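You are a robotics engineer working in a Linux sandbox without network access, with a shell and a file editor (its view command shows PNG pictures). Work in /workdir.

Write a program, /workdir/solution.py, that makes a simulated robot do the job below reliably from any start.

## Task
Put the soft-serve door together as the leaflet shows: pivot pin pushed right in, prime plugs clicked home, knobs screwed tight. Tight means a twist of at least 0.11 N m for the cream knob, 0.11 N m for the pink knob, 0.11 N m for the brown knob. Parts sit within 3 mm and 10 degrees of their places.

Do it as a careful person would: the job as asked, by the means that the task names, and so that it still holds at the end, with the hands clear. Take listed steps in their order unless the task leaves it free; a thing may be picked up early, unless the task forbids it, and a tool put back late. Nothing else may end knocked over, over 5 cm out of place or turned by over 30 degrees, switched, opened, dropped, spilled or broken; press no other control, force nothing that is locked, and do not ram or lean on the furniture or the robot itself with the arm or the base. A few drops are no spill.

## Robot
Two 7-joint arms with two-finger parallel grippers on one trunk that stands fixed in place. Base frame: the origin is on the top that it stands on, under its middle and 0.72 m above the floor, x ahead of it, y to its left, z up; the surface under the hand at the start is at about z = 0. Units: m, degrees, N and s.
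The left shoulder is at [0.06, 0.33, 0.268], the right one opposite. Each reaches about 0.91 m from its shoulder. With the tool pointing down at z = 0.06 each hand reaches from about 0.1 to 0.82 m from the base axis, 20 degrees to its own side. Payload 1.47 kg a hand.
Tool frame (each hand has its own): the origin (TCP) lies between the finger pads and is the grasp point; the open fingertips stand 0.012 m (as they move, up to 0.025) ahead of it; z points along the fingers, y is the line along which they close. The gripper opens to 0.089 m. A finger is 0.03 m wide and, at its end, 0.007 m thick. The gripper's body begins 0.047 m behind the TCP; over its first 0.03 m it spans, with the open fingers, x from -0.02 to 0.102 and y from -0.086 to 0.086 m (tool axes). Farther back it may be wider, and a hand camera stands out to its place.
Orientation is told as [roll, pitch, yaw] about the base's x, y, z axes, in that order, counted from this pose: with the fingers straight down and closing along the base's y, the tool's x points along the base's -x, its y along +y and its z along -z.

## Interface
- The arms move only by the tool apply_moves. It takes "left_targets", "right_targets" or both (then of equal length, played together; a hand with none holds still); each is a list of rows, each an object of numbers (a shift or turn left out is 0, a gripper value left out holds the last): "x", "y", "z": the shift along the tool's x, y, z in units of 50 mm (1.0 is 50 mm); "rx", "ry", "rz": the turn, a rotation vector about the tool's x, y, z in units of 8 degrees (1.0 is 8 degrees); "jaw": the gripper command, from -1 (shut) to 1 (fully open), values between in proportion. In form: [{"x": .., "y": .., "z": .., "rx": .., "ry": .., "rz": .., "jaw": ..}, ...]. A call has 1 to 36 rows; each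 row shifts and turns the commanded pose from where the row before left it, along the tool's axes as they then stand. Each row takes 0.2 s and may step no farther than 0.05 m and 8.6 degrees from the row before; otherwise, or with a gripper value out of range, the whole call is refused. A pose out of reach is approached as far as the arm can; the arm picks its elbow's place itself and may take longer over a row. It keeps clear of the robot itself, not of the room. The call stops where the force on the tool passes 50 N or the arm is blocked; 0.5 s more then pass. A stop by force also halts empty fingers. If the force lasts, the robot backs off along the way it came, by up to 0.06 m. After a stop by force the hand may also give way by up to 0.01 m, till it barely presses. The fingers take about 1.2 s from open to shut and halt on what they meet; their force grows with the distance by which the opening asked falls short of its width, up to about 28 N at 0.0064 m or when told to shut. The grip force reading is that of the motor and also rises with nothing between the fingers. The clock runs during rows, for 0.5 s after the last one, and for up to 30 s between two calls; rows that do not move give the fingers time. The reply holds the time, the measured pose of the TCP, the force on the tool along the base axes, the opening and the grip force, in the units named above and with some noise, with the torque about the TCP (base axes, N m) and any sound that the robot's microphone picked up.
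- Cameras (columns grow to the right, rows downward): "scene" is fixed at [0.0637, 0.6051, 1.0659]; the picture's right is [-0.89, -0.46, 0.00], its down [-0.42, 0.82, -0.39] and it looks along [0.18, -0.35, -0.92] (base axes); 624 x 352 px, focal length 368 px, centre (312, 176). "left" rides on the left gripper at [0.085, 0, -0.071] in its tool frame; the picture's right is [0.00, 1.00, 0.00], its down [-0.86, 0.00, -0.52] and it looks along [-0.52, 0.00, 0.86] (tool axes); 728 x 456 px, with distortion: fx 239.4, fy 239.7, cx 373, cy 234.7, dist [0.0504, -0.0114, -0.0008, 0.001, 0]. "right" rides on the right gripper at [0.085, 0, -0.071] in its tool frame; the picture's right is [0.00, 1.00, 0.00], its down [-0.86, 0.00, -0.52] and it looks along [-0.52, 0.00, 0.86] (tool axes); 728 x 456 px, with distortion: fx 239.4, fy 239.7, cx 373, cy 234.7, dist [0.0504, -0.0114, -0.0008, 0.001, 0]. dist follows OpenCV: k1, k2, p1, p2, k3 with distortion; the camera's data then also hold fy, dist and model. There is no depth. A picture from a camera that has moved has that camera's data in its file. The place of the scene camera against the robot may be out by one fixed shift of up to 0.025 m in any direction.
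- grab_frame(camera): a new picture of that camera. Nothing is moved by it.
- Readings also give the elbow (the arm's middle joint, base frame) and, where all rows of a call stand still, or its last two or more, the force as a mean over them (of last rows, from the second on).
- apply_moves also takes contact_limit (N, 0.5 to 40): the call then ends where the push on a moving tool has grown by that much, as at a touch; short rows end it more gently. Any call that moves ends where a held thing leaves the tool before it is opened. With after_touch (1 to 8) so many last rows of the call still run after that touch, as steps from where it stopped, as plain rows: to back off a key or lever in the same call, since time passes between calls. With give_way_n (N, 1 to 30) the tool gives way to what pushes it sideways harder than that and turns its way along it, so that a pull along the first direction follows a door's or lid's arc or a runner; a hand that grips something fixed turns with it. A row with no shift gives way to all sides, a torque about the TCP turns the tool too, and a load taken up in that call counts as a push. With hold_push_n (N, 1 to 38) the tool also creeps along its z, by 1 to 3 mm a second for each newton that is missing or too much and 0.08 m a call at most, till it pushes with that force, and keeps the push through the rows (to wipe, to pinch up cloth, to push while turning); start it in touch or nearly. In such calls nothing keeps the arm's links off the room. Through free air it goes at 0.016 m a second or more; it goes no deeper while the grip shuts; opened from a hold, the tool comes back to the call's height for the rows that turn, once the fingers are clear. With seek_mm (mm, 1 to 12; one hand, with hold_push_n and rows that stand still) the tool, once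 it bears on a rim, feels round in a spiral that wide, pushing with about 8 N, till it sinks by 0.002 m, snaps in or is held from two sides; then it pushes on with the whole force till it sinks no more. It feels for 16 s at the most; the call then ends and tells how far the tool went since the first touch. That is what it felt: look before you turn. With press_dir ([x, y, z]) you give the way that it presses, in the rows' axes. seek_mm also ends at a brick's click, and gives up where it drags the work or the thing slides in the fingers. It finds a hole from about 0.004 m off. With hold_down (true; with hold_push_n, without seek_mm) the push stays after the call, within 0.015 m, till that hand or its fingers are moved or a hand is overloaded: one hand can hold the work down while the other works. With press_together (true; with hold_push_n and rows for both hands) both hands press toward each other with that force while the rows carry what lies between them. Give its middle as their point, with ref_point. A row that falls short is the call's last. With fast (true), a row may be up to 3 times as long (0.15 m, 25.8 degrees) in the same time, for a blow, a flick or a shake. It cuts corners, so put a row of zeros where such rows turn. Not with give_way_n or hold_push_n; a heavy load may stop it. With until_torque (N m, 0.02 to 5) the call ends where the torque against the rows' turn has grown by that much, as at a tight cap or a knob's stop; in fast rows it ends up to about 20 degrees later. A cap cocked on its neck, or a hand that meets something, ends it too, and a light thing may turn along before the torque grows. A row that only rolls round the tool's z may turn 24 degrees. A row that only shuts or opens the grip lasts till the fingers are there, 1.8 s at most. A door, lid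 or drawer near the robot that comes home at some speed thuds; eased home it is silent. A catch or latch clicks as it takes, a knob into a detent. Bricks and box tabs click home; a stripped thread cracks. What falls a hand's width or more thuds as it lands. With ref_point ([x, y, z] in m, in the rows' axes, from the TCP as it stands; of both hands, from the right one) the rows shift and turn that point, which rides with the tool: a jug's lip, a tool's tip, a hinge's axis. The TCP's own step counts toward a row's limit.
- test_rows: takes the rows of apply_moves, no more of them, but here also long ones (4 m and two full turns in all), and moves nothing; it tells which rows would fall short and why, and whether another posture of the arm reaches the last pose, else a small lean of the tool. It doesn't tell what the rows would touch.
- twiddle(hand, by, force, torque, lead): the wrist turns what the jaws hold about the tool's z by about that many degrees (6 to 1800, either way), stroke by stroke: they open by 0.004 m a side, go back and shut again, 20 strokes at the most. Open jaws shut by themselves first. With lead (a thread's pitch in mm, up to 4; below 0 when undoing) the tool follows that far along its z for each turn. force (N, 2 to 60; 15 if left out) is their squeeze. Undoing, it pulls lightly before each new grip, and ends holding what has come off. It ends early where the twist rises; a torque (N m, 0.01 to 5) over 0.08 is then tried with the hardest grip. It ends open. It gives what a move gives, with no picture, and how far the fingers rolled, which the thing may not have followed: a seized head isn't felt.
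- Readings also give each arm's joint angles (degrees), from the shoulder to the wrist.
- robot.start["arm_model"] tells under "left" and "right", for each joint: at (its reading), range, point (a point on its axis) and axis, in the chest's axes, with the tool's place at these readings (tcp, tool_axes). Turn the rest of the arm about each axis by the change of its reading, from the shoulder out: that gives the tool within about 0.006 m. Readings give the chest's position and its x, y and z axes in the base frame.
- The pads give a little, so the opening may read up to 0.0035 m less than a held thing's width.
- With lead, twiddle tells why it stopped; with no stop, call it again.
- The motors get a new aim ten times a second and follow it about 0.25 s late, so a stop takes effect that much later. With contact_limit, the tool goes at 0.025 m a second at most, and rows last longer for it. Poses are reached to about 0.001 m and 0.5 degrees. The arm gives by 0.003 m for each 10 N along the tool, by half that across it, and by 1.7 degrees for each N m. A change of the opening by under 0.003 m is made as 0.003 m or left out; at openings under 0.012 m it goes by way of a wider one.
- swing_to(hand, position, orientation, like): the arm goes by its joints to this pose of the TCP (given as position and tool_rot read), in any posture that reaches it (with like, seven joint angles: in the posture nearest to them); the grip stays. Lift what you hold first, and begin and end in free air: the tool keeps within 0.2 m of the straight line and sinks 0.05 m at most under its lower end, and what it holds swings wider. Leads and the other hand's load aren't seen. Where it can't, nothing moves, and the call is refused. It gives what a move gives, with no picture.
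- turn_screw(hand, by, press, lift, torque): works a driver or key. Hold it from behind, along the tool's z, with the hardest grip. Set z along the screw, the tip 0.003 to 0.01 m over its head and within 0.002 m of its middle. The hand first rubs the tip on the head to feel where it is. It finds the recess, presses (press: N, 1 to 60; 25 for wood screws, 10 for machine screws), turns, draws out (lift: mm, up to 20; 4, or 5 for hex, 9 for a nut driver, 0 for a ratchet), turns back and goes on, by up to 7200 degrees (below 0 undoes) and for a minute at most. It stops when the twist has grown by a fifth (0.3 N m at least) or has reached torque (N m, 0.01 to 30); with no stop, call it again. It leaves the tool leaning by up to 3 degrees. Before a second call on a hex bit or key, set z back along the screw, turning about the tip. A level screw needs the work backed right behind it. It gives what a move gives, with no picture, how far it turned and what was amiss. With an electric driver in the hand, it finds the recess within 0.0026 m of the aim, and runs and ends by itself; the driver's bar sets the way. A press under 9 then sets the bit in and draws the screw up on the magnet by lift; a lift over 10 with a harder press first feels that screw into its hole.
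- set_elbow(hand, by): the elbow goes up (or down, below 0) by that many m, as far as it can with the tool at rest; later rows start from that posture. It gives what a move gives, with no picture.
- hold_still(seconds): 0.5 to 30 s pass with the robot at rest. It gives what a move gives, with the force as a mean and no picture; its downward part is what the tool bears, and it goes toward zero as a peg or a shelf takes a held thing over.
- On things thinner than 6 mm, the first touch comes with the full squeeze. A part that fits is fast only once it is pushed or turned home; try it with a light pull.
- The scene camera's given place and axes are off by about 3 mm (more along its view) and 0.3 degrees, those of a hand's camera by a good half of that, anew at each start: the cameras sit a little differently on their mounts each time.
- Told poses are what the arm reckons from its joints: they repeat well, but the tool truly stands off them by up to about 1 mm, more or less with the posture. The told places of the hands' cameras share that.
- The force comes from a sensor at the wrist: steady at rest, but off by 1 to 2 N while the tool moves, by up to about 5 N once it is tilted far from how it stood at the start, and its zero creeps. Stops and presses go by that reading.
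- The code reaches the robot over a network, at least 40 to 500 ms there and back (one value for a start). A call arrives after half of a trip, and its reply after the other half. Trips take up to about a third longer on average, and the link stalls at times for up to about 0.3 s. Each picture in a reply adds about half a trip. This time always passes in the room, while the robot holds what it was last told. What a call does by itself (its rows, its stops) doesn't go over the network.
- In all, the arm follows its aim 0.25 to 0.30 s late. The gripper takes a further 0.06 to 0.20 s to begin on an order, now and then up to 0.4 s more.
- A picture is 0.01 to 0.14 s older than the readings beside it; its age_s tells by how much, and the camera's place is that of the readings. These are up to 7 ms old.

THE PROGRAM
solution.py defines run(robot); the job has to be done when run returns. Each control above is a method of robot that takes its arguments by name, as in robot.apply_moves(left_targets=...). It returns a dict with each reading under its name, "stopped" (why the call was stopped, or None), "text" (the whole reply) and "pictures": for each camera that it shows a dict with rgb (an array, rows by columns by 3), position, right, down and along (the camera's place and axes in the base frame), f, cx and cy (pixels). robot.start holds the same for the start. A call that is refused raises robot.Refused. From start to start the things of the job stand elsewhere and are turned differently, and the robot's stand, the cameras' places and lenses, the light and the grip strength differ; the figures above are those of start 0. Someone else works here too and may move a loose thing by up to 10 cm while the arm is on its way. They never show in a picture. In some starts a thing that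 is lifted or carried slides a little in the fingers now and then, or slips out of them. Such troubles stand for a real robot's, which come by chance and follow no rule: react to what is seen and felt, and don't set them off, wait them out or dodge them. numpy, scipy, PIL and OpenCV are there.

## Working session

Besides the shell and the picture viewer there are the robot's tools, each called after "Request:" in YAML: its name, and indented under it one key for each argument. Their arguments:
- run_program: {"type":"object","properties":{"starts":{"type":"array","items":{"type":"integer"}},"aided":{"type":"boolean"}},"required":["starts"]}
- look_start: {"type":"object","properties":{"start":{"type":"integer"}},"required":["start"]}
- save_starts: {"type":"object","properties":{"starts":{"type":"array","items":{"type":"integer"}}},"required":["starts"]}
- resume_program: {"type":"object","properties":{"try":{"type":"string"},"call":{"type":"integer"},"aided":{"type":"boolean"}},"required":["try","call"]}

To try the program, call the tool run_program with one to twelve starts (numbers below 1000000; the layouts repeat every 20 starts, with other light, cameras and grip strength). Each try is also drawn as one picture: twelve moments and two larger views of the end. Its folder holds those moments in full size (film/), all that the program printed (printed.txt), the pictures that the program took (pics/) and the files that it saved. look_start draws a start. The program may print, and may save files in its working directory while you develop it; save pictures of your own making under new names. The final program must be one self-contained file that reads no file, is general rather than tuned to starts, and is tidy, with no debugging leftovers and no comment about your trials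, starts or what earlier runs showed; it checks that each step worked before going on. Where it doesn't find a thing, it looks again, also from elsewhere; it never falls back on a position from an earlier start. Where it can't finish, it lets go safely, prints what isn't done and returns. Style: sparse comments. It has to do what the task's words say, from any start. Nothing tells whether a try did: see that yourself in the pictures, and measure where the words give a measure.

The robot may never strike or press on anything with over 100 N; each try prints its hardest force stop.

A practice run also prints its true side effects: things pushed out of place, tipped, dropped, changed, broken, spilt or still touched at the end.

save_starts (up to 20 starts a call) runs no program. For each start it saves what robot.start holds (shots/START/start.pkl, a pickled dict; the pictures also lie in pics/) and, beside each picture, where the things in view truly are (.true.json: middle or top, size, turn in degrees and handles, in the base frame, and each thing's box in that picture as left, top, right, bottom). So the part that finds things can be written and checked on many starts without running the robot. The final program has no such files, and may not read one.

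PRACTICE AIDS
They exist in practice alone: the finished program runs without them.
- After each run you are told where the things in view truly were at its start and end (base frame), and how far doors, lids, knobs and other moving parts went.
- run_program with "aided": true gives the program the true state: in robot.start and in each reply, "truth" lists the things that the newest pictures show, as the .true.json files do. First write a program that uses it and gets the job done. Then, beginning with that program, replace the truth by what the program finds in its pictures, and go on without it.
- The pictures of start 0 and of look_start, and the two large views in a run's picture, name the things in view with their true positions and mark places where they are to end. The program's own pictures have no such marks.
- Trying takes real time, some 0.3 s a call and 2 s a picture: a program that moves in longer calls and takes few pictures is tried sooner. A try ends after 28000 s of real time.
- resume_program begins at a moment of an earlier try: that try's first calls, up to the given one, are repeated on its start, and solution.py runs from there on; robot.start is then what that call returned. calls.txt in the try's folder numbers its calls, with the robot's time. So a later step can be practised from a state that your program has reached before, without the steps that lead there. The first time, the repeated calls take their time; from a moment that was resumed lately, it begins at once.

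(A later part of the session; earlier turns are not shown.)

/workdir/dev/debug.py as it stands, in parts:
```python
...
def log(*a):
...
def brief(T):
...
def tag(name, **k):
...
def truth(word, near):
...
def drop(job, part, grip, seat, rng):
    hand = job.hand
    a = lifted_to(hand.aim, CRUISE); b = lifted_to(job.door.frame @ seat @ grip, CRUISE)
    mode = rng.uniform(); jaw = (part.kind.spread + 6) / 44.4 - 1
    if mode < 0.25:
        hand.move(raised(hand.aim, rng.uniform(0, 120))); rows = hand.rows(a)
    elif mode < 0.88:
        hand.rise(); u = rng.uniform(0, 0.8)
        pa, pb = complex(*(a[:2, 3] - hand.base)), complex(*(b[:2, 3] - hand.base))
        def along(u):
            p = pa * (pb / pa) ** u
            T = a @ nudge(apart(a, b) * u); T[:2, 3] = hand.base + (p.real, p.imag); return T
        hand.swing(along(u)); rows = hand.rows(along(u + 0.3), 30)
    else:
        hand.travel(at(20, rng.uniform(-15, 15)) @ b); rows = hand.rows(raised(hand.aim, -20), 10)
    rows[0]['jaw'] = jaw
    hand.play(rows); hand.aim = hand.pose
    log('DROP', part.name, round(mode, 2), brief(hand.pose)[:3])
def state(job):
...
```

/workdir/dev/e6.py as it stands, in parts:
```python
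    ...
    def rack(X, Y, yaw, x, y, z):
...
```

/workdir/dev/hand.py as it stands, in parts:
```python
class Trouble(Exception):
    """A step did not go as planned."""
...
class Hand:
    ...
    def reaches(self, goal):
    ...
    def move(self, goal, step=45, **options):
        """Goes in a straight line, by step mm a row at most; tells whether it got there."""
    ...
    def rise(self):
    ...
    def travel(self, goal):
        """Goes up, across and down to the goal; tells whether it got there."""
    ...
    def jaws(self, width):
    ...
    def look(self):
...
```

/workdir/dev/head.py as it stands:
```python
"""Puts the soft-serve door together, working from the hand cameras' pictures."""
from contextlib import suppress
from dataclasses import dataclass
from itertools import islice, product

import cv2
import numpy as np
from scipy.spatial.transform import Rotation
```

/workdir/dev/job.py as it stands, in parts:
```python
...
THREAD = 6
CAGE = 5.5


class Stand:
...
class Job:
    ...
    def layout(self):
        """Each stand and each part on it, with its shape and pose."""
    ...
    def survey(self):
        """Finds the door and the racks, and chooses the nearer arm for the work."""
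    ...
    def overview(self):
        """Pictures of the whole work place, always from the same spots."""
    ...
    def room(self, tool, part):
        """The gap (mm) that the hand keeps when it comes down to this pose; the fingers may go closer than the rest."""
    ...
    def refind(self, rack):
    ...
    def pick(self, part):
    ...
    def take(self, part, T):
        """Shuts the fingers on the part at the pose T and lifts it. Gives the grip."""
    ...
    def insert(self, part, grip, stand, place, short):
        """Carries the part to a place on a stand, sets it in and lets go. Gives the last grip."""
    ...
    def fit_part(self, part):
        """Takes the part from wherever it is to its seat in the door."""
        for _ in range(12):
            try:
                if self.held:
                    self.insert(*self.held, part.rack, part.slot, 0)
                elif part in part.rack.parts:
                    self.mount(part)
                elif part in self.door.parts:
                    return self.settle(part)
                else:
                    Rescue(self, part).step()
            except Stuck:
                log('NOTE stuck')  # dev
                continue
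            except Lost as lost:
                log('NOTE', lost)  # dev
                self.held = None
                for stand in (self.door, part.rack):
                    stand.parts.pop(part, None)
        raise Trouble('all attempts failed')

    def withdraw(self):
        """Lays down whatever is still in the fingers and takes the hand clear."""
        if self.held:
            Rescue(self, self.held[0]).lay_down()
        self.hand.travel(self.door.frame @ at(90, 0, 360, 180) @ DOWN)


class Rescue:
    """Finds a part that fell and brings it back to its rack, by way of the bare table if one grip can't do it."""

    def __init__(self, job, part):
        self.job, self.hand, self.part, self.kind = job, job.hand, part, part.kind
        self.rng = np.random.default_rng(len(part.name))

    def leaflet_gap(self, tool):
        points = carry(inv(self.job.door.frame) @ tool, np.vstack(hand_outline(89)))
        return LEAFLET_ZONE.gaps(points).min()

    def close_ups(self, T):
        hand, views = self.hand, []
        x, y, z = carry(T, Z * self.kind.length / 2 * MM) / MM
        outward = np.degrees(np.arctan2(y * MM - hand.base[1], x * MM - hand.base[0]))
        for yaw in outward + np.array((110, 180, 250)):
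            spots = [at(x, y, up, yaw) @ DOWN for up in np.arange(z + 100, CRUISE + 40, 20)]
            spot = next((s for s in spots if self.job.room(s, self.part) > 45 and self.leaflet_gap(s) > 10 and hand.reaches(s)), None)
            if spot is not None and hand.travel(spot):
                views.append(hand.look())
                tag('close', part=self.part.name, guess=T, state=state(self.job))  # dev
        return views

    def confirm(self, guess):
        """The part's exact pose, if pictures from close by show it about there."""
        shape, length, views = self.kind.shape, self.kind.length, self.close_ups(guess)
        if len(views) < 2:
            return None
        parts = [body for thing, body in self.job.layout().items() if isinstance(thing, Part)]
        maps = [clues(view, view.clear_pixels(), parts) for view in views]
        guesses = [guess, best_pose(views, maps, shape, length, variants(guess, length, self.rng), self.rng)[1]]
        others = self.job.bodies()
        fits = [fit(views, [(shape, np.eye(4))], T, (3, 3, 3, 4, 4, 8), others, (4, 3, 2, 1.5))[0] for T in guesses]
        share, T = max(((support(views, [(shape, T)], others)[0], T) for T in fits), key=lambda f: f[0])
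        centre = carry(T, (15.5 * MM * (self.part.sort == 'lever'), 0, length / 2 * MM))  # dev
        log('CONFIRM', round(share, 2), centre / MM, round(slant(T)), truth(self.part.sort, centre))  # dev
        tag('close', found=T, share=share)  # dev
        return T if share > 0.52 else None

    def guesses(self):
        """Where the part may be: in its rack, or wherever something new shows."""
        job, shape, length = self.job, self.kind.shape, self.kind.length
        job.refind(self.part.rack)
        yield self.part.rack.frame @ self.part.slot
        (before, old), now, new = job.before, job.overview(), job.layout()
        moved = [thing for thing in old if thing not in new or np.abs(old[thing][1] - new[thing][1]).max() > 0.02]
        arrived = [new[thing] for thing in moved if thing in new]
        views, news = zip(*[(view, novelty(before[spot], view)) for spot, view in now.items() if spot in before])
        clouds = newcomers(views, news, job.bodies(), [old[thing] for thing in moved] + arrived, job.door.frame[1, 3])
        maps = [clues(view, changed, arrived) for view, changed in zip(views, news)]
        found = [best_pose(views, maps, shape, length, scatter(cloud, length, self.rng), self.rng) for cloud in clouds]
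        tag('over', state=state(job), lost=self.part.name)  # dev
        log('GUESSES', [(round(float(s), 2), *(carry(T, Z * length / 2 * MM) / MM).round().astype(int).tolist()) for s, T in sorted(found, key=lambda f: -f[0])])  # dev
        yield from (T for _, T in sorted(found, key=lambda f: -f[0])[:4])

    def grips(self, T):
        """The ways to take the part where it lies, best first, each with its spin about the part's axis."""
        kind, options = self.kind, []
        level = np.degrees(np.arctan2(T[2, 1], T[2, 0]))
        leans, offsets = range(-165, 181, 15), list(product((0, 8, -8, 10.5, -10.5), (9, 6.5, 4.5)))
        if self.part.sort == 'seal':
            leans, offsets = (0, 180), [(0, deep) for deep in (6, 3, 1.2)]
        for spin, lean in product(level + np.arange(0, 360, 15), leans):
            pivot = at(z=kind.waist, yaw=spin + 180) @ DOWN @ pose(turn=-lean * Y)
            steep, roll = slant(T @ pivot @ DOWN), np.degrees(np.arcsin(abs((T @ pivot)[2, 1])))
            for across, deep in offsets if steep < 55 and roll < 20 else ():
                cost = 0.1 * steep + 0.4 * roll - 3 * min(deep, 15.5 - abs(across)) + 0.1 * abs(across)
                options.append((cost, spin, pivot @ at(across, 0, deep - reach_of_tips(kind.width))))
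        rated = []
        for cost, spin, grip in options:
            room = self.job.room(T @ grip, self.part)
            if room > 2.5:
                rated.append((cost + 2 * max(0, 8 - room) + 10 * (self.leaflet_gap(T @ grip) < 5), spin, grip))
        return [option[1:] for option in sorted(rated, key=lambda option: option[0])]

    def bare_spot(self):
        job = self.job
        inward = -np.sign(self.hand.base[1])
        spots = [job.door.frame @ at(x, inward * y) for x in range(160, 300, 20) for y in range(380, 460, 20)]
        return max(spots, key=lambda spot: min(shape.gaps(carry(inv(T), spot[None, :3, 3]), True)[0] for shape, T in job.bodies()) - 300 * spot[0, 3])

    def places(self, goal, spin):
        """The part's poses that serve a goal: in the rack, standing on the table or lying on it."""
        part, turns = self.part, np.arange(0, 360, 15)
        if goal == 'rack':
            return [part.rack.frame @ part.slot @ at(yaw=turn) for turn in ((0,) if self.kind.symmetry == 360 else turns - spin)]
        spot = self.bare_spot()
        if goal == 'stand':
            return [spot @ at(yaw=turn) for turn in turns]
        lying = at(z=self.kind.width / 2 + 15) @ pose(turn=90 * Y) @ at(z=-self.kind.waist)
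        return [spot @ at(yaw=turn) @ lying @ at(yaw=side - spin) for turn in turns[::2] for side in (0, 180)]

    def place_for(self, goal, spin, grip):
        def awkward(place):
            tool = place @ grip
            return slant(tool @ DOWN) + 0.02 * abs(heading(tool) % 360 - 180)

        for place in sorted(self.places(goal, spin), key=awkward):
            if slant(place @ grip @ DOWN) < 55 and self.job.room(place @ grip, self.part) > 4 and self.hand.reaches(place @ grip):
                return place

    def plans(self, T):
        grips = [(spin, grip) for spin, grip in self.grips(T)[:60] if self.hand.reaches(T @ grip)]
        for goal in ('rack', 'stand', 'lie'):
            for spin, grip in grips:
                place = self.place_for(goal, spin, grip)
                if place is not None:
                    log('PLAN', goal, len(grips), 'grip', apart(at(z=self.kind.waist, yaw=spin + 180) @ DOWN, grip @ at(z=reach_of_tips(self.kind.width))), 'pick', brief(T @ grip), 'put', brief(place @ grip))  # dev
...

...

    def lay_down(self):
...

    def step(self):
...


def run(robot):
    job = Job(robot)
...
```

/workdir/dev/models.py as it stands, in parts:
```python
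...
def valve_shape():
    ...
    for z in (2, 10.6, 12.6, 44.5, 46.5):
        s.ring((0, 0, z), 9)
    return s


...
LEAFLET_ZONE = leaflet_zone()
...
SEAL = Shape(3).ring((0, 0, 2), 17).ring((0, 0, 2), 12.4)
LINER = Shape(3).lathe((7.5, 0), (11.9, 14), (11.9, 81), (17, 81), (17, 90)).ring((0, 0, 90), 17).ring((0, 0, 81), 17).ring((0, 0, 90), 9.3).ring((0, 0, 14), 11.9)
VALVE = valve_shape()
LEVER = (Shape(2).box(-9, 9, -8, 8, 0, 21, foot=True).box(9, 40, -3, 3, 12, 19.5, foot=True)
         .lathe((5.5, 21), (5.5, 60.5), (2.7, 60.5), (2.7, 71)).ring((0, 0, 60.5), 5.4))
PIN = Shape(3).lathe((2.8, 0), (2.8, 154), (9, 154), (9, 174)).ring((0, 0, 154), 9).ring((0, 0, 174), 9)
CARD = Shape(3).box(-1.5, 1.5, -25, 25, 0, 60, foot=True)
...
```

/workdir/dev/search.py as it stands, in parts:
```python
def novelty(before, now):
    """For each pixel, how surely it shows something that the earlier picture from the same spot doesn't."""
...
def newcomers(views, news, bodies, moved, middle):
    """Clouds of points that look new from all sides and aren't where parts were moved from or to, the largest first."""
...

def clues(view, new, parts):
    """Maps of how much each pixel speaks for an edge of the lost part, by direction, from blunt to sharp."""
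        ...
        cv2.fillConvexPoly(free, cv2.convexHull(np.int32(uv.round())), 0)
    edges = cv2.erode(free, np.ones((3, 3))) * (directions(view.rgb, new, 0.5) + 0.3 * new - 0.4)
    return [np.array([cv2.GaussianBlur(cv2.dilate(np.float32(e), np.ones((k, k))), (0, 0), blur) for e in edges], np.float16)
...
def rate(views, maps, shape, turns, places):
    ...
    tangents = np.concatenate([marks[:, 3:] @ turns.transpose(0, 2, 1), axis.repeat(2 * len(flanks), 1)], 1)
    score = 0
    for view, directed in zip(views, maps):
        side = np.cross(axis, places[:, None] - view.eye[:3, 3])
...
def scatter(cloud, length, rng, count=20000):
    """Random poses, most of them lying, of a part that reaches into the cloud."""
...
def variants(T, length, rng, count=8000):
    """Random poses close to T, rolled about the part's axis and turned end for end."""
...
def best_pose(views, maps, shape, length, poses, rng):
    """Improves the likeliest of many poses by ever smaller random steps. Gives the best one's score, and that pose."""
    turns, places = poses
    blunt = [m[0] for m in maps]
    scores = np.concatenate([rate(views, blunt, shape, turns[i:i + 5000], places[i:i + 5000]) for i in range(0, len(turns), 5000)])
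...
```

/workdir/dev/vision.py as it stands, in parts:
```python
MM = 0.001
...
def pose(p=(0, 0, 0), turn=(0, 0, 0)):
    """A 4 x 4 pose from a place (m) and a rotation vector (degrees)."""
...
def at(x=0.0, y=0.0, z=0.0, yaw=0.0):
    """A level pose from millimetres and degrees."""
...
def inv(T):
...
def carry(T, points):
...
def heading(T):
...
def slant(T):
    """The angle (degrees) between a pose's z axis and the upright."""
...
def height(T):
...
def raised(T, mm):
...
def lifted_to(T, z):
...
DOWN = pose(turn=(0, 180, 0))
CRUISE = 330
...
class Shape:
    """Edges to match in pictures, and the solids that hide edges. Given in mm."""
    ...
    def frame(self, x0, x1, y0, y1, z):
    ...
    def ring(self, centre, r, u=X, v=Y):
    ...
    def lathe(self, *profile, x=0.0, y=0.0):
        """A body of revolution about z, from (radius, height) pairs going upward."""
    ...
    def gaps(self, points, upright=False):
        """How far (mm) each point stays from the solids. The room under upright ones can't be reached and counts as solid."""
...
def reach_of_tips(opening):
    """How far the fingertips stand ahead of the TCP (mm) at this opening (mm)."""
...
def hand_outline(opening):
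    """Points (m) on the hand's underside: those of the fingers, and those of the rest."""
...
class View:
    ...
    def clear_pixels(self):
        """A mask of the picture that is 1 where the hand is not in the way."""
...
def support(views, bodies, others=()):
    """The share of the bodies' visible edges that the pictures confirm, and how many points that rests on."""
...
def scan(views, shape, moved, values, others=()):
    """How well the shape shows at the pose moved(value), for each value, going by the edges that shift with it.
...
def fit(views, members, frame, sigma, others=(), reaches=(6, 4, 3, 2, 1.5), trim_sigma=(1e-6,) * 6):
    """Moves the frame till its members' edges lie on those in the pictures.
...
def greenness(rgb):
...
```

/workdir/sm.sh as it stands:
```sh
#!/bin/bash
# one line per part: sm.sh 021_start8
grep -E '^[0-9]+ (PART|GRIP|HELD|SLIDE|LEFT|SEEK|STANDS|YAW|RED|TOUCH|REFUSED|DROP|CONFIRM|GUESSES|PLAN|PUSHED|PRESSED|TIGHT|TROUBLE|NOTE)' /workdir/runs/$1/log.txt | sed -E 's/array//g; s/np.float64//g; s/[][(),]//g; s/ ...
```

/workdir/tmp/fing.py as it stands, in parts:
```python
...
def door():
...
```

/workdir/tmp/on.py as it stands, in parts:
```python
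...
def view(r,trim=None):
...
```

View /workdir/tmp/a.png

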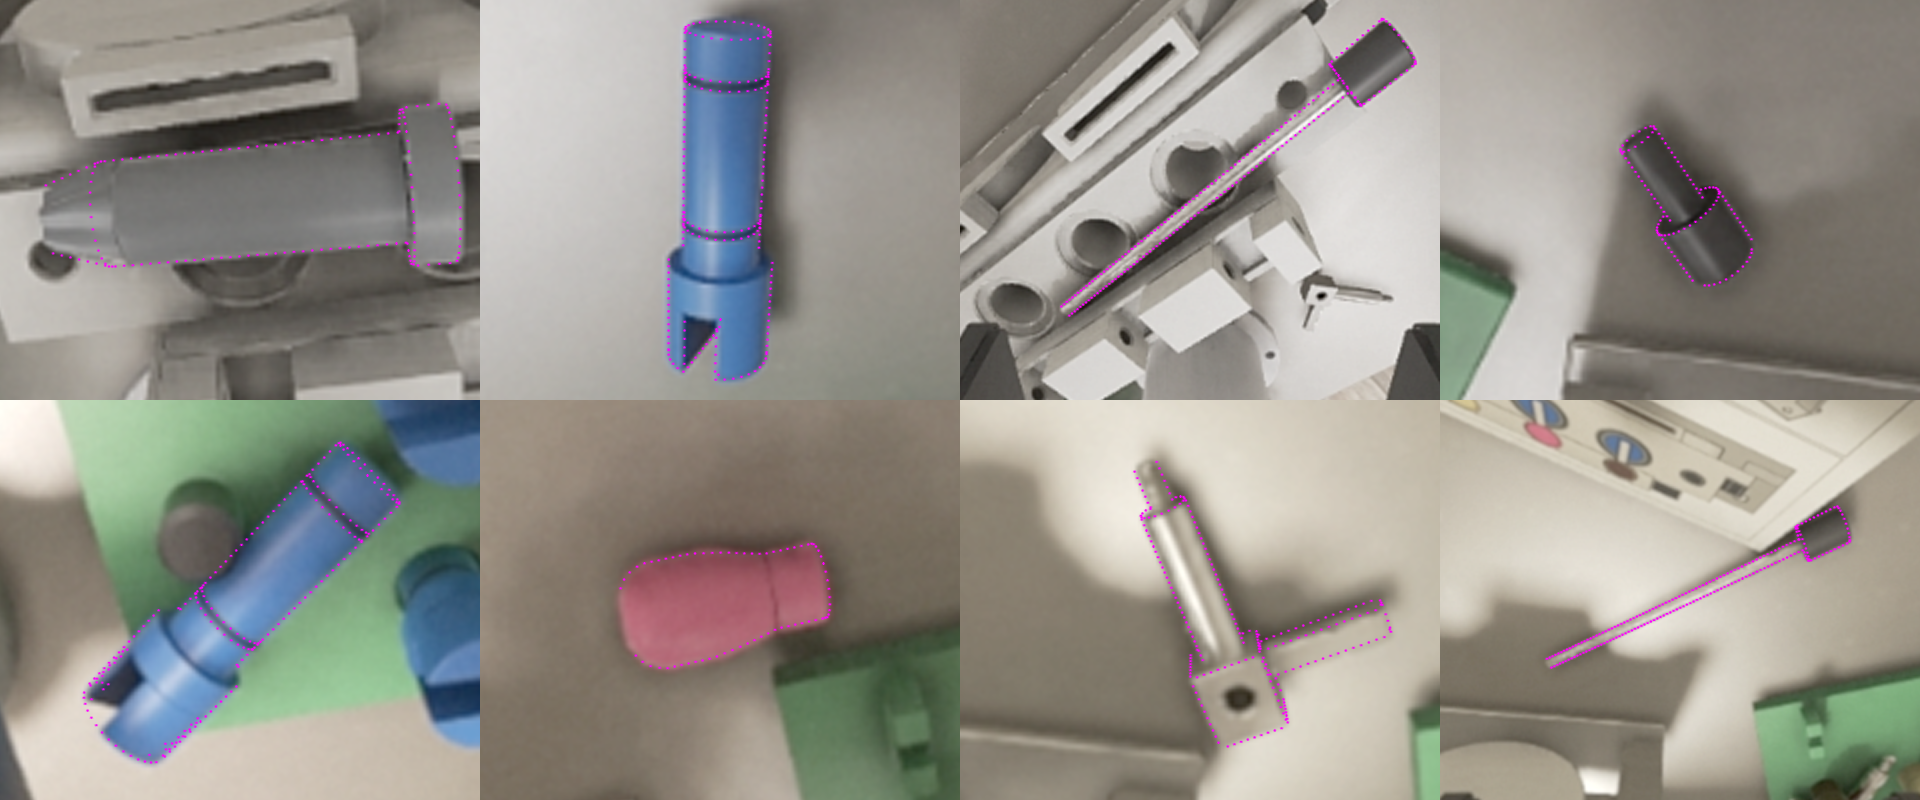

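```bash
cd /workdir; python3 - <<'EOF'
p='dev/models.py'; s=open(p).read()
s=s.replace("lathe((7.5, 0), (11.9, 14), (11.9, 81)","lathe((6.3, 0), (10.2, 15), (11.9, 15), (11.9, 81)").replace(".ring((0, 0, 14), 11.9)",".ring((0, 0, 15), 11.9)")
s=s.replace("LINER = Shape(3).lathe(","LINER = (Shape(3).lathe(").replace("(17, 90)).ring((0, 0, 90), 17)","(17, 90))\n         .ring((0, 0, 90), 17)").replace(".ring((0, 0, 15), 11.9)",".ring((0, 0, 15), 11.9))")
s=s.replace("""        s.ring((0, 0, z), 9)
    return s""","""        s.ring((0, 0, z), 9)
    return s.ring((0, 0, 55), 12.4)""")
s=s.replace(".ring((0, 0, 60.5), 5.4))",".ring((0, 0, 60.5), 5.4)\n         .ring((0, 8, 10.2), 3.1, X, Z).ring((0, -8, 10.2), 3.1, X, Z))")
open(p,'w').write(s)

p='dev/search.py'; s=open(p).read()
s=s.replace("    score = 0\n    for view, directed","    score = np.minimum(np.concatenate([fixed, centres], 1)[..., 2].min(1) / MM + 1, 0) / 15\n    for view, directed")
s=s.replace('''    turns, places = poses
''','''    turns, places = map(np.concatenate, zip(*poses))
''')
s=s.replace("def clues(view, new, parts):","def clues(view, new, parts, weight=1):").replace("edges = cv2.erode(free, np.ones((3, 3))) *","edges = weight * cv2.erode(free, np.ones((3, 3))) *")
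open(p,'w').write(s)

p='dev/job.py'; s=open(p).read()
s=s.replace("""        for _ in range(12):
            try:
                if self.held:
                    self.insert(*self.held, part.rack, part.slot, 0)
""","""        for _ in range(16):
            try:
                if self.held:
                    Rescue(self, part).put_away()
""").replace("Rescue(self, part).step()","Rescue(self, part).retrieve()").replace("Rescue(self, self.held[0]).lay_down()","Rescue(self, self.held[0]).put_away()")
s=s.replace('"""Lays down whatever is','"""Puts away whatever is')
old=s[s.index("class Rescue:"):s.index("def run(robot):")]
s=s.replace(old,'''class Rescue:
    """Finds a part that fell and brings it back to its rack, by way of the bare table if one grip can't do it."""

    def __init__(self, job, part):
        self.job, self.hand, self.part, self.kind = job, job.hand, part, part.kind

    def near_leaflet(self, tool):
        return LEAFLET_ZONE.gaps(carry(inv(self.job.door.frame) @ tool, np.vstack(hand_outline(89)))).min() < 8

    def close_ups(self, T):
        hand, views = self.hand, []
        x, y, z = carry(T, Z * self.kind.length / 2 * MM) / MM
        outward = np.degrees(np.arctan2(y * MM - hand.base[1], x * MM - hand.base[0]))
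        for yaw in (110, 180, 250):
            for back in (0, 60, 120):
                spots = [at(x, y, up, outward) @ at(-back, 0, 0, yaw) @ DOWN for up in np.arange(z + 100 + back, CRUISE + 40, 20)]
                spot = next((s for s in spots if self.job.room(s, self.part) > 45 and not self.near_leaflet(s)), None)
                if spot is not None and hand.reaches(spot) and hand.travel(spot):
                    views.append(hand.look())
                    tag('close', part=self.part.name, guess=T, state=state(self.job))  # dev
                    break
        return views

    def measure(self, views, *guesses):
        """The part's exact pose, if the pictures show it near one of the guesses."""
        shape, others, found = self.kind.shape, self.job.bodies(), []
        for T in guesses:
            for turns in [np.arange(0, 180, 5)] * 2 if self.part.sort == 'valve' else [(0,)]:
                scores = sum(scan([view], shape, lambda angle: T @ at(yaw=angle), turns, others) for view in views)
                T = fit(views, [(shape, np.eye(4))], T @ at(yaw=turns[np.argmax(scores)]), (3, 3, 3, 4, 4, 8), others, (4, 3, 2, 1.5))[0]
            share, count = support(views, [(shape, T)], others)
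            found.append((share * min(1, count / (0.45 * support(views, [(shape, T)])[1] + 1)), T))
        share, T = max(found, key=lambda f: f[0])
        centre = carry(T, (15.5 * MM * (self.part.sort == 'lever'), 0, self.kind.length / 2 * MM))  # dev
        t = truth(self.part.sort, centre)  # dev
        log('CONFIRM', round(share, 2), *((centre / MM).round(), round(slant(T)), 'e', t and round(np.linalg.norm(t[0] - centre / MM))) if share > 0.45 else ())  # dev
        tag('close', found=T, share=share)  # dev
        return T if share > 0.55 and len(views) > 1 and carry(T, shape.marks[:, :3] * MM)[:, 2].min() > -4 * MM else None

    def sightings(self):
        """Looks for the part in its rack, then wherever something new shows."""
        job, shape, length, rng = self.job, self.kind.shape, self.kind.length, np.random.default_rng(0)
        job.refind(self.part.rack)
        slot = self.part.rack.frame @ self.part.slot
        yield self.measure(self.close_ups(slot), slot)
        (before, old), now, new = job.before, job.overview(), job.layout()
        moved = [thing for thing in old if thing not in new or np.abs(old[thing][1] - new[thing][1]).max() > 0.02]
        arrived = [new[thing] for thing in moved if thing in new]
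        parts = [body for thing, body in new.items() if isinstance(thing, Part)]
        views = [view for spot, view in now.items() if spot in before]
        news = [novelty(before[spot], view) for spot, view in now.items() if spot in before]
        maps = [clues(view, changed, arrived) for view, changed in zip(views, news)]
        found = []
        for cloud in newcomers(views, news, job.bodies(), [old[thing] for thing in moved] + arrived, job.door.frame[1, 3]):
            poses = scatter(cloud, length, rng)
            found.append((*best_pose(views, maps, shape, length, [poses], rng), poses))
        tag('over', state=state(job), lost=self.part.name)  # dev
        log('GUESSES', [round(float(f[0]), 1) for f in sorted(found, key=lambda f: -f[0])][:3])  # dev
        for _, guess, poses in sorted(found, key=lambda f: -f[0])[:4]:
            close = self.close_ups(guess)
            sharp = [clues(view, view.clear_pixels() * cv2.dilate(1 - greenness(view.rgb), np.ones((5, 5))), parts, 2) for view in close]
            yield self.measure(close, guess, best_pose(views + close, maps + sharp, shape, length, [poses, variants(guess, length, rng)], rng)[1])

    def grips(self, T):
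        """The ways to take the part where it lies, best first."""
        kind, sort, options = self.kind, self.part.sort, []
        waists, sides = ((103, 75, 48), (0,)) if sort == 'pin' else ((kind.waist,), (0, 8, -8, 10.5, -10.5))
        depths = {9, 6.5, 4.5, {'seal': 1.2, 'pin': 2.2}.get(sort, 4.5)}
        level = np.degrees(np.arctan2(T[2, 1], T[2, 0]))
        for waist, spin, lean in product(waists, level + np.arange(0, 360, 15), range(-165, 181, 15)):
            pivot = at(z=waist, yaw=spin + 180) @ DOWN @ pose(turn=-lean * Y)
            steep, roll = slant(T @ pivot @ DOWN), np.degrees(np.arcsin(abs((T @ pivot)[2, 1])))
            for side, depth in product(sides, depths) if steep < 55 and roll < 20 else ():
                cost = 0.1 * (steep + abs(side) + kind.waist - waist) + 0.4 * roll - 3 * min(depth, 15.5 - abs(side))
                options.append((cost, pivot @ at(side, 0, depth - reach_of_tips(kind.width))))
        options = sorted(options, key=lambda option: option[0])
        rooms = [self.job.room(T @ grip, self.part) for _, grip in options]
        options = [(cost + 2 * max(0, 8 - room) + 10 * self.near_leaflet(T @ grip), grip) for (cost, grip), room in zip(options, rooms) if room > 2.5]
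        return [grip for _, grip in sorted(options, key=lambda option: option[0])]

    def bare_spots(self):
        """The roomiest place on the table to either side of the door, that of the working arm first."""
        def merit(spot):
            return min(shape.gaps(carry(inv(T), spot[None, :3, 3]), True)[0] for shape, T in bodies) - 300 * spot[0, 3]

        bodies, own = self.job.bodies(), np.sign(self.hand.base[1])
        return [max((self.job.door.frame @ at(x, side * 400) for x in range(160, 320, 20)), key=merit) for side in (own, -own)]

    def places(self, goal, grip):
        """The part's poses that this grip can serve, in the rack, standing on the table or lying on it; the handiest first."""
        part, kind = self.part, self.kind
        turns = np.arange(0, 360, 15) + np.degrees(np.arctan2(grip[0, 1], grip[1, 1]))
        if goal == 'rack':
            groups = [[part.rack.frame @ part.slot @ at(yaw=turn) for turn in ((0,) if kind.symmetry == 360 else turns)]]
        elif goal == 'stand':
            groups = [[spot @ at(z=12 * (part.sort == 'seal'), yaw=turn) for turn in turns[::2]] for spot in self.spots]
        else:
            lying = at(z=kind.width / 2 + 15) @ pose(turn=90 * Y) @ at(z=-kind.waist)
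            groups = [[spot @ at(yaw=yaw) @ lying @ at(yaw=turn) for yaw in range(0, 360, 45) for turn in turns[::12]] for spot in self.spots]
        for group in groups:
            handy = sorted(group, key=lambda place: slant(place @ grip @ DOWN) + 0.02 * abs(heading(place @ grip) % 360 - 180))
            yield from islice((place for place in handy if slant(place @ grip @ DOWN) < 55
                               and self.job.room(place @ grip, part) > 4 and self.hand.reaches(place @ grip)), 2)

    def put_away(self):
        """Takes the part in the fingers to its rack, or else sets it down on the table."""
        job, hand, part = self.job, self.hand, self.part
        for goal in GOALS:
            grip = job.held[1]
            place = next((place for place in self.places(goal, grip) if hand.travel(lifted_to(place @ grip, CRUISE))), None)
            if place is None:
                continue
            log('PLAN', goal, brief(place @ grip).round())  # dev
            if goal == 'rack':
                with suppress(Stuck):
                    job.insert(part, grip, part.rack, inv(part.rack.frame) @ place, 0)
                    del part.rack.parts[part]
                    return
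            else:
                hand.move(raised(place @ grip, 60))
                hand.move(raised(place @ grip, 10), contact_limit=3)
                hand.move(raised(place @ grip, -25), 1.5, contact_limit=2)
                hand.jaws(self.kind.spread)
                job.held = None
                return
        raise Trouble('there is no place to set it down')

    def retrieve(self):
        """Finds the part, and picks it up unless it is in its rack."""
        job, hand, part = self.job, self.hand, self.part
        hand.rise()
        hand.jaws(89)
        T = next((T for T in self.sightings() if T is not None), None)
        if T is None:
            raise Trouble('it was not found again')
        if part.sort == 'seal' and slant(T) > 90:
            T = T @ at(z=self.kind.length) @ DOWN
        off = inv(part.rack.frame @ part.slot) @ T
        if np.linalg.norm(off[:3, 3]) < 3.5 * MM and slant(off) < 8:
            if part.sort == 'seal':
                part.slot = part.slot @ at(*off[:2, 3] / MM)
            if part.sort == 'valve':
                part.slot = part.slot @ at(yaw=(heading(off) + 90) % 180 - 90)
            part.rack.parts[part] = part.slot
            return
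        grips = self.grips(T)
        for goal in GOALS:
            for grip in islice((grip for grip in grips if next(self.places(goal, grip), None) is not None and hand.reaches(T @ grip)), 3):
                log('PLAN', len(grips), goal, brief(T @ grip).round(), (inv(grip @ at(z=reach_of_tips(self.kind.width))) @ at(z=self.kind.waist))[[0, 2], 3] / MM)  # dev
                if hand.travel(raised(T @ grip, 70)):
                    hand.jaws(self.kind.spread)
                    if hand.move(raised(T @ grip, 12), contact_limit=4):
                        hand.move(T @ grip, 2, contact_limit=4)
                    if height(hand.pose) < height(T @ grip) + (2 if hand.stopped else 4):
                        job.take(part, T)
                        return
                    log('TOUCH', round(height(hand.pose) - height(T @ grip)))  # dev
        raise Trouble('it lies where the fingers cannot take it')


''')
s=s.replace("""        self.job, self.hand, self.part, self.kind = job, job.hand, part, part.kind
""","""        self.job, self.hand, self.part, self.kind = job, job.hand, part, part.kind
        self.spots = self.bare_spots()
""")
s=s.replace("CAGE = 5.5\n","CAGE = 5.5\nGOALS = 'rack', 'stand', 'lie'\n")
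s=s.replace("        options = sorted(options, key=lambda option: option[0])\n","")
open(p,'w').write(s)
EOF
cat > dev/e23.py <<'EOF'


def run(robot):
    import traceback
    job = Job(robot)
    job.survey()
    hand = job.hand
    rng = np.random.default_rng(int(abs(job.racks[0].frame[0, 3]) * 1e6))
    for i in ORDER:
        part = job.todo[i]
        log('PART', part.name)
        try:
            try:
                grip, seat, short = job.pick(part)
                drop(job, part, grip, seat, rng)
            except Lost: pass
            job.held = None
            robot.hold_still(seconds=2)
            for _ in range(8):
                try:
                    if job.held: Rescue(job, part).put_away()
                    elif part in part.rack.parts: log('NOTE RESCUED'); break
                    else: Rescue(job, part).retrieve()
                except Lost as l: log('NOTE', l); job.held = None
            else: raise Trouble('too many')
        except Exception as t:
            isinstance(t, Trouble) or log(traceback.format_exc())
            log('TROUBLE', t); hand.rise(); hand.jaws(89); job.held = None
            job.before = job.overview(), job.layout()
EOF
echo "ORDER = [0, 3, 6, 9, 15, 18, 12]" >> dev/e23.py
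sed -i "s/log('DROP', part.name, round(mode, 2), brief(hand.pose)\[:3\])/log('DROP', round(mode, 2))/" dev/debug.py
cat > rs.sh <<'EOF'
#!/bin/bash
for d in /workdir/runs/$1_*; do echo "# ${d##*_}"; W=${W:-520} /workdir/sm.sh ${d##*/} | sed -E 's/GRIP[^|]*\|//g; s/REFUSED[^|]*/R/g; s/CONFIRM/C/g; s/GUESSES/G/g; s/PLAN/P/g; s/HELD stuck[^|]*\|//g; s/\|\|/|/g; s/TROUBLE it/!!/' | grep .; grep -h Error $d/log.txt; done
EOF
chmod +x rs.sh; ./mk.sh head.py debug.py vision.py models.py search.py hand.py job.py e23.py; python3 -c "exec(open('solution.py').read().replace('log.txt','/dev/null'))"
```

```text
(no output)
```

Request:
run_program:
  starts: [42,43,49,51]
  aided: true

```text
start 42: the program ran to its end; ended at 1436 s after 957 calls; force stops 0; side effects: none; picture: runs/043_start42/film.png
truly, at the start (base frame, m): spout seal middle [0.232, 0.609, 0.021], turned -89.0 degrees; spout liner middle [0.119, 0.59, 0.052], turned -83.0 degrees; draw valve middle [0.065, 0.584, 0.048], turned -83.0 degrees; draw lever middle [0.213, -0.021, 0.042], turned -115.0 degrees; spout seal middle [0.233, 0.554, 0.021], turned -89.0 degrees; spout liner middle [0.126, 0.536, 0.052], turned -83.0 degrees; draw valve middle [0.071, 0.529, 0.048], turned -83.0 degrees; draw lever middle [0.19, -0.071, 0.042], turned -115.0 degrees; spout seal middle [0.233, 0.499, 0.021], turned -89.0 degrees; spout liner middle [0.133, 0.481, 0.052], turned -83.0 degrees; draw valve middle [0.078, 0.475, 0.048], turned -83.0 degrees; draw lever middle [0.166, -0.121, 0.042], turned -115.0 degrees; pivot pin middle [0.287, -0.121, 0.032], turned -12.0 degrees; vanilla card middle [0.109, -0.077, 0.045], turned -115.0 degrees; cream knob middle [0.239, -0.095, 0.039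], turned -115.0 degrees; pink knob middle [0.215, -0.144, 0.039], turned -115.0 degrees
truly, at the end (base frame, m): spout seal middle [0.38, 0.65, 0.002], turned -105.0 degrees; spout liner middle [0.188, 0.419, 0.014], turned 104.0 degrees; draw valve middle [0.065, 0.584, 0.048], turned 177.0 degrees; draw lever middle [0.215, -0.022, 0.042], turned -116.0 degrees; spout seal middle [0.233, 0.554, 0.021], turned -89.0 degrees; spout liner middle [0.126, 0.536, 0.052], turned -83.0 degrees; draw valve middle [0.071, 0.529, 0.048], turned -83.0 degrees; draw lever middle [0.19, -0.072, 0.042], turned -116.0 degrees; spout seal middle [0.233, 0.499, 0.021], turned -89.0 degrees; spout liner middle [0.133, 0.481, 0.052], turned -83.0 degrees; draw valve middle [0.078, 0.475, 0.048], turned -83.0 degrees; draw lever middle [0.165, -0.121, 0.042], turned -116.0 degrees; pivot pin middle [0.287, -0.124, 0.032], turned 154.0 degrees; vanilla card middle [0.109, -0.076, 0.045], turned -116.0 degrees; chocolate card middle [0.144, -0.005, 0.045], turned -117.0 degrees; cream knob middle [0.239, -0.097, 0.039], turned -116.0 degrees

start 43: the program ran to its end; ended at 1364 s after 796 calls; force stops 0; side effects: none; picture: runs/043_start43/film.png
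truly, at the start (base frame, m): spout seal middle [0.344, 0.632, 0.021], turned -114.0 degrees; spout liner middle [0.194, 0.575, 0.052], turned -108.0 degrees; draw valve middle [0.142, 0.592, 0.048], turned -108.0 degrees; draw lever middle [0.167, -0.015, 0.042], turned -75.0 degrees; spout seal middle [0.321, 0.582, 0.021], turned -114.0 degrees; spout liner middle [0.177, 0.523, 0.052], turned -108.0 degrees; draw valve middle [0.125, 0.54, 0.048], turned -108.0 degrees; draw lever middle [0.181, -0.068, 0.042], turned -75.0 degrees; spout seal middle [0.298, 0.532, 0.021], turned -114.0 degrees; spout liner middle [0.16, 0.471, 0.052], turned -108.0 degrees; draw valve middle [0.108, 0.488, 0.048], turned -108.0 degrees; draw lever middle [0.196, -0.121, 0.042], turned -75.0 degrees; pivot pin middle [0.288, -0.042, 0.032], turned 29.0 degrees; vanilla card middle [0.124, -0.126, 0.045], turned -75.0 degrees; chocolate card middle [0.103, -0.049, 0.045], turned -75.0 degrees; cream knob middle [0.234, -0.054, 0.039], turned -75.0 degrees
truly, at the end (base frame, m): spout liner middle [0.356, 0.289, 0.014], turned -113.0 degrees; draw lever middle [0.485, 0.65, 0.023], turned 90.0 degrees; draw lever middle [0.183, -0.069, 0.042], turned -75.0 degrees; draw lever middle [0.197, -0.122, 0.042], turned -75.0 degrees; pivot pin middle [0.289, -0.041, 0.032], turned -164.0 degrees; vanilla card middle [0.125, -0.126, 0.045], turned -75.0 degrees; chocolate card middle [0.104, -0.049, 0.045], turned -75.0 degrees; cream knob middle [0.235, -0.055, 0.039], turned -75.0 degrees; pink knob middle [0.21, 0.061, 0.012], turned -18.0 degrees; brown knob middle [0.22, -0.002, 0.039], turned -74.0 degrees; lever rack middle [0.202, -0.064, 0.018], turned -75.0 degrees

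start 49: the program ran to its end; ended at 1904 s after 1002 calls; force stops 0; side effects: none; picture: runs/043_start49/film.png
truly, at the start (base frame, m): spout seal middle [0.369, 0.079, 0.021], turned -85.0 degrees; spout liner middle [0.224, 0.051, 0.052], turned -104.0 degrees; draw valve middle [0.17, 0.065, 0.048], turned -104.0 degrees; draw lever middle [0.181, -0.512, 0.042], turned -88.0 degrees; spout seal middle [0.373, 0.024, 0.021], turned -85.0 degrees; spout liner middle [0.21, -0.002, 0.052], turned -104.0 degrees; draw valve middle [0.157, 0.011, 0.048], turned -104.0 degrees; draw lever middle [0.183, -0.567, 0.042], turned -88.0 degrees; spout seal middle [0.378, -0.031, 0.021], turned -85.0 degrees; spout liner middle [0.197, -0.056, 0.052], turned -104.0 degrees; draw valve middle [0.143, -0.042, 0.048], turned -104.0 degrees; draw lever middle [0.186, -0.622, 0.042], turned -88.0 degrees; pivot pin middle [0.293, -0.565, 0.032], turned 16.0 degrees; vanilla card middle [0.115, -0.61, 0.045], turned -88.0 degrees; chocolate card middle [0.111, -0.53, 0.045], turned -88.0 degrees; cream knob middle [0.238, -0.565, 0.039], turned -88.0 degrees
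truly, at the end (base frame, m): spout seal middle [0.346, 0.055, 0.013], turned -113.0 degrees; spout liner middle [0.224, 0.051, 0.052], turned -115.0 degrees; draw valve middle [0.135, -0.172, 0.011], turned 85.0 degrees; draw lever middle [0.194, -0.537, 0.025], turned -97.0 degrees; spout seal middle [0.36, 0.02, 0.017], turned -116.0 degrees; spout liner middle [0.21, -0.002, 0.052], turned -104.0 degrees; draw valve middle [0.157, 0.011, 0.048], turned -104.0 degrees; draw lever middle [0.186, -0.568, 0.041], turned -88.0 degrees; spout seal middle [0.377, -0.032, 0.021], turned -85.0 degrees; spout liner middle [0.197, -0.056, 0.052], turned -104.0 degrees; draw valve middle [0.143, -0.042, 0.048], turned -104.0 degrees; draw lever middle [0.186, -0.622, 0.042], turned -88.0 degrees; pivot pin middle [0.163, -0.489, 0.02], turned -33.0 degrees; vanilla card middle [0.115, -0.61, 0.045], turned -88.0 degrees; chocolate card middle [0.111, -0.53, 0.045], turned -88.0 degrees; cream knob middle [0.238, -0.565, 0.039], turned -88.0 degrees

start 51: the program ran to its end; ended at 2033 s after 1106 calls; force stops 0; side effects: none; picture: runs/043_start51/film.png
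truly, at the start (base frame, m): spout seal middle [0.334, 0.102, 0.021], turned -94.0 degrees; spout liner middle [0.239, 0.134, 0.052], turned -93.0 degrees; draw valve middle [0.184, 0.136, 0.048], turned -93.0 degrees; draw lever middle [0.154, -0.511, 0.042], turned -90.0 degrees; spout seal middle [0.33, 0.047, 0.021], turned -94.0 degrees; spout liner middle [0.237, 0.079, 0.052], turned -93.0 degrees; draw valve middle [0.182, 0.081, 0.048], turned -93.0 degrees; draw lever middle [0.154, -0.566, 0.042], turned -90.0 degrees; spout seal middle [0.327, -0.008, 0.021], turned -94.0 degrees; spout liner middle [0.234, 0.024, 0.052], turned -93.0 degrees; draw valve middle [0.179, 0.026, 0.048], turned -93.0 degrees; draw lever middle [0.154, -0.621, 0.042], turned -90.0 degrees; pivot pin middle [0.264, -0.569, 0.032], turned 14.0 degrees; vanilla card middle [0.084, -0.606, 0.045], turned -90.0 degrees; chocolate card middle [0.084, -0.526, 0.045], turned -90.0 degrees; cream knob middle [0.209, -0.566, 0.039], turned -90.0 degrees
truly, at the end (base frame, m): spout seal middle [0.335, 0.101, 0.021], turned -108.0 degrees; spout liner middle [0.24, 0.134, 0.052], turned -86.0 degrees; draw valve middle [0.184, 0.137, 0.048], turned -55.0 degrees; draw lever middle [0.147, -0.437, 0.007], turned 80.0 degrees; spout seal middle [0.33, 0.047, 0.021], turned -94.0 degrees; spout liner middle [0.237, 0.079, 0.052], turned -93.0 degrees; draw valve middle [0.182, 0.081, 0.048], turned -93.0 degrees; draw lever middle [0.154, -0.566, 0.042], turned -90.0 degrees; spout seal middle [0.327, -0.008, 0.021], turned -94.0 degrees; spout liner middle [0.234, 0.024, 0.052], turned -93.0 degrees; draw valve middle [0.179, 0.026, 0.048], turned -93.0 degrees; draw lever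 middle [0.154, -0.621, 0.042], turned -90.0 degrees; pivot pin middle [0.263, -0.571, 0.032], turned 180.0 degrees; vanilla card middle [0.084, -0.606, 0.045], turned -90.0 degrees; chocolate card middle [0.084, -0.526, 0.045], turned -90.0 degrees; cream knob middle [0.209, -0.566, 0.039], turned -90.0 degrees
```

```bash
cd /workdir; W=800 ./rs.sh 043
```

```text
# start42
l seal:|DROP 0.31|C 0.01|G 1.7|C 0.76 479 589 14 88 e 3|P 370 stand 486 574 31 0 -43 113 0 -1.2|TOUCH 65|P 370 lie 479 589 30 0 2 113 0 -9.|P lie 396 649 41 0 0 -0.|C 0.01|G 1.7 1 1.0|C 0.74 429 210 16 85 e 349|P 492 lie 430 210 32 0 -5 162 0 -9.|TOUCH 49|P 492 lie 426 211 32 0 10 162 0 -9.|P lie 400 649 40 0 15 0.|C 0.02|G 1.3 1.2 1.2|C 0.8 502 222 63 85 e 388|P 880 rack 483 227 70 0 40 167 10.5 -6.5|TOUCH 4|P 880 rack 483 227 73 0 40 167 8 -4.5|P rack 240 613 40 0 -45 -149.|RED 2 -23.6 -23.6|NOTE it is not to be seen|C 0.01|G 1.3 1.3 1.2|C 0.79 514 219 63 84 e 398|P 960 rack 494 223 71 0 39 168 10.5 -6.5|TOUCH 21|P 960 rack 495 223 74 0 39 168 8 -4.5|P rack 239 613 40 0 -45 -149.|R
l liner:|DROP 0.85|C 0.17|G 0.6 0.6 -0.2|C 0.65 189 418 14 87 e 1|!! lies where the fingers cannot take it|
l valve:|DROP 0.95|C 0.2|G 1.2 1.2 0.4|C 0.85 498 394 10 89 e 2|P 85 rack 500 427 31 0 44 86 -10.5 -6.5|TOUCH 5|P 85 rack 500 431 31 0 44 86 -8 -4.5|P rack 45 581 84 0 -45 7.|H 0.1 0.4 -2 -111 2|L 1.3|C 0.85 65 584 48 0 e 0|NOTE RESCUED|
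l lever:|DROP 0.12|C 0.71 213 -22 41 0 e 1|NOTE RESCUED|
l plug:|DROP 0.29|C 0.16|G 0.1 0.1 -0.0|C 0.14|R|R|R|C 0.12|R|R|R|C 0.0|C 0.11|!! was not found again|
p knob:|DROP 0.88|C 0.05|G 2.3 -0.3|C 0.86 234 -59 28 83 e 1|!! lies where the fingers cannot take it|
p pin:|DROP 0.78|C 0.12|G 0.6 0.6 -0.1|C 0.79 254 44 18 91 e 1|P 59 rack 254 56 33 0 -14 88 0 -9.|P rack 282 -131 47 0 -15 -116.|H -10.5 0.4 -12.5 -74 134|L 31.4|H -6.9 0.6 -10.7 -76 126|L 25.2|SEEK 7.7|SEEK 2.4|C 0.72 287 -122 29 89 e 6|P 186 rack 279 -136 45 0 1 63 0 -9.|P rack 279 -138 48 0 0 63.|H 0.9 -0.5 -5.6 -88 94|L -2.8|C 0.76 287 -123 33 90 e 1|NOTE RESCUED|
# start43
l seal:|DROP 0.32|C 0.07|G 5.6 0.8|C 1 324 306 3 179 e 1|!! lies where the fingers cannot take it|
l liner:|DROP 0.94|C 0.16|G 1.5 1.5 0.5|C 0.49 357 289 13 87 e 2|C 0.51 357 288 13 86 e 1|C 0.11|R|R|R|C 0.15|!! was not found again|
l valve:|DROP 0.16|C 0.86 142 592 48 0 e 1|NOTE RESCUED|
l lever:|DROP 0.76|C 0.18|G 0.7|C 0.62 351 4 22 94 e 1|P 4 lie 351 5 27 0 4 88 -10.5 -4.5|P lie 483 651 40 0 0 0.|C 0.16|G 0 0 -0.1|C 0.2|C 0.55 478 651 28 16 e 9|C 0.22|C 0.0|!! was not found again|
l plug:|DROP 0.51|C 0.19|G -0.2 -0.3|C 0.73 140 573 49 90 e|!! lies where the fingers cannot take it|
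p knob:|DROP 0.78|C 0.1|G 1.2 0.6 0.5|C 0.45|C 0.36|C 0.21|C 0.35|!! was not found again|
p pin:|DROP 0.41|C 0.25|G 0.7 0.7 0.2|C 0.77 270 30 31 101 e 2|P 201 rack 268 44 44 0 -4 98 0 -9.|P rack 292 -53 47 0 -15 -74.|H -1.8 -0.5 -2.6 -115 100|SLIDE -0.5 18.9 2.1 10.5 0.3 0 0.31 0.28 0.57|L 5.7|H -1.3 -1.2 -0.2 -90 90|L 5.5|SEEK -1.4|C 0.7 290 -40 33 90 e 1|NOTE RESCUED|
# start49
l seal:|DROP 0.47|C 0.07|G 5 1.4 0.1|C 0.98 343 55 13 179 e 1|P 75 rack 343 55 37 1 -1 -100 0 -1.2|P rack 367 78 46 0 0 5.|RED 0 0 0.|NOTE it is not to be seen|C 0.1|G 5.1 0.6 0.4|C 0.92 356 14 18 16 e 1|P 149 rack 355 15 41 5 -30 -102 10.5 -4.5|NOTE the grip missed it|C 0.06|G 5.1|C 0.91 357 15 18 164 e 0|P 166 rack 357 14 40 0 -29 -112 10.5 -6.5|NOTE the grip missed it|C 0.07|G 5.0|C 0.99 343 55 14 2 e 1|P 81 rack 342 55 38 1 -1 -100 0 -1.2|P rack 367 77 45 0 0 5.|RED 0 0 0.|NOTE it is not to be seen|C 0.13|G 4.9 0.8 0.3|C 0.96 345 54 14 1 e 1|P 53 rack 345 54 37 1 0 -98 0 -1.2|P rack 366 78 46 0 0 5.|RED 0 0 0.|NOTE it is not to be seen|TROUBLE too many|
l liner:|DROP 0.05|C 0.75 224 51 51 0 e 1|NOTE RESCUED|
l valve:|DROP 0.83|C 0.14|G -0.2 -0.4|C 0.67 156 -228 26 118 e 14|C 0.27|!! was not found again|
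l lever:DROP 0.11|C 0.24|G 1.3 -0.1 -0.2|C 0.35|C 0.38|C 0.0|!! was not found again|
l plug:|DROP 0.94|C 0.18|G 0.2|C 0.72 230 -96 9 96 e|!! lies where the fingers cannot take it|
p knob:|DROP 0.86|C 0.07|G 0.2 0.2 0.0|C 0.54 118 -182 17 109 e 402|C 0.59 150 -170 12 76 e 405|P 63 rack 137 -166 37 17 29 -164 -10.5 -4.5|NOTE the grip missed it|C 0.1|G 0.8 0.1 -0.0|C 0.53 118 -177 14 110 e 407|C 0.54 139 -172 12 78 e 406|C 0.33|C 0.0|!! was not found again|
p pin:|DROP 0.68|C 0.1|G 1.4 1.4 1.4|C 0.8 162 -489 20 98 e 1|P 11 rack 149 -529 47 15 -7 60 -53.1 12 |TOUCH 15|P 11 rack 152 -524 47 -15 -8 -116 55 -2.2|TOUCH 15|P 11 rack 152 -524 47 15 8 64 -55 -2.2|TOUCH 15|P 11 lie 149 -529 47 15 -7 60 -53.1 12 |TOUCH 13|P 11 lie 152 -524 47 -15 -8 -116 55 -2.2|TOUCH 15|P 11 lie 152 -524 47 15 8 64 -55 -2.2|TOUCH 14|!! lies where the fingers cannot take it|
# start51
l seal:|DROP 0.21|C 0.96 332 102 22 1 e 2|P 780 rack 332 102 41 -1 0 -8 0 -6.5|P rack 333 102 38 0 0 -4.|H -0.2 -1.1 1.7 164 179|RED 339 -0.1 -0.5|L 2.8|C 0.97 333 102 23 1 e 2|P 729 rack 333 102 39 1 -1 174 0 -9.|P rack 334 102 36 0 0 -4.|H 0.5 -1 2.2 165 179|RED 334 1.2 0.5|L 2.3|C 0.91 334 102 22 1 e 2|NOTE RESCUED|
l liner:|DROP 0.08|C 0.77 239 134 52 0 e 1|NOTE RESCUED|
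l valve:|DROP 0.32|C 0.11|G 0.3 -0.4 -0.4|C 0.77 223 -47 12 85 e 1|P 14 lie 208 -80 32 -15 5 74 -8 -6.5|P lie 385 -650 45 0 0 -0.|C 0.13|G 1.4 1.4 0.5|C 0.88 423 -647 12 86 e 1|P 232 rack 390 -646 32 0 41 178 -8 -9.|R|P rack 167 134 82 0 -45 12.|H -1.6 -0.2 0.3 179 0|L 224.9|SEEK 222.7|SEEK 219.2|SEEK 219.2|H -1.2 0.4 0 179 0|L 224.0|SEEK 221.0|SEEK 221.0|H -2.4 -0.9 0.8 179 1|L 222.4|SEEK 222.4|H -1.4 0 0.4 179 0|L 224.0|SEEK 220.8|SEEK 220.8|P stand 377 -650 76 0 -45 -0.|C 0.11|G 1.5 1.5 -0.3|C 0.82 396 -650 42 0 e 1|P 2520 rack 396 -650 87 0 0 59 0 -9.|PLA
l lever:DROP 0.58|C 0.2|G 0.3 0 -0.1|C 0.0|C 0.35|C 0.29|C 0.5 455 -408 82 64 e 318|!! was not found again|
l plug:|DROP 0.58|C 0.22|G 0.6 -0.3|C 0.73 220 -56 9 85 e|P 14 lie 217 -40 29 0 5 -79 -8 -6.5|P lie 385 -650 42 0 0 -0.|C 0.2|G 1.2|C 0.8 405 -650 9 91 e|P 52 stand 387 -650 31 0 46 180 -10.5 -4.5|P lie 400 -651 46 0 45 -0.|C 0.21|G 1.2 -0.4|C 0.72 385 -650 9 89 e|P 55 stand 403 -650 32 0 44 0 -10.5 -4.5|P stand 375 -661 38 0 -45 30.|C 0.18|G 1.5|C 0.8 394 -650 21 0 e|P 2479 rack 394 -650 51 0 0 45 0 -6.5|P rack 132 113 68 0 0 -3.|L 1.5|TROUBLE too many|
p knob:|DROP 0.78|C 0.1|G 3.5 -0 -0.2|C 0.82 318 -141 13 81 e 1|!! lies where the fingers cannot take it|
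p pin:|DROP 0.9|C 0.09|G 1.8 1.8 1.7|C 0.66 248 -281 136 91 e 1|P 98 rack 260 -244 152 0 1 -107 -55 -9.|P rack 264 -529 48 0 0 -90.|H -0.3 0.1 0.9 91 90|L -0.6|C 0.7 264 -569 34 90 e 3|NOTE RESCUED|
```

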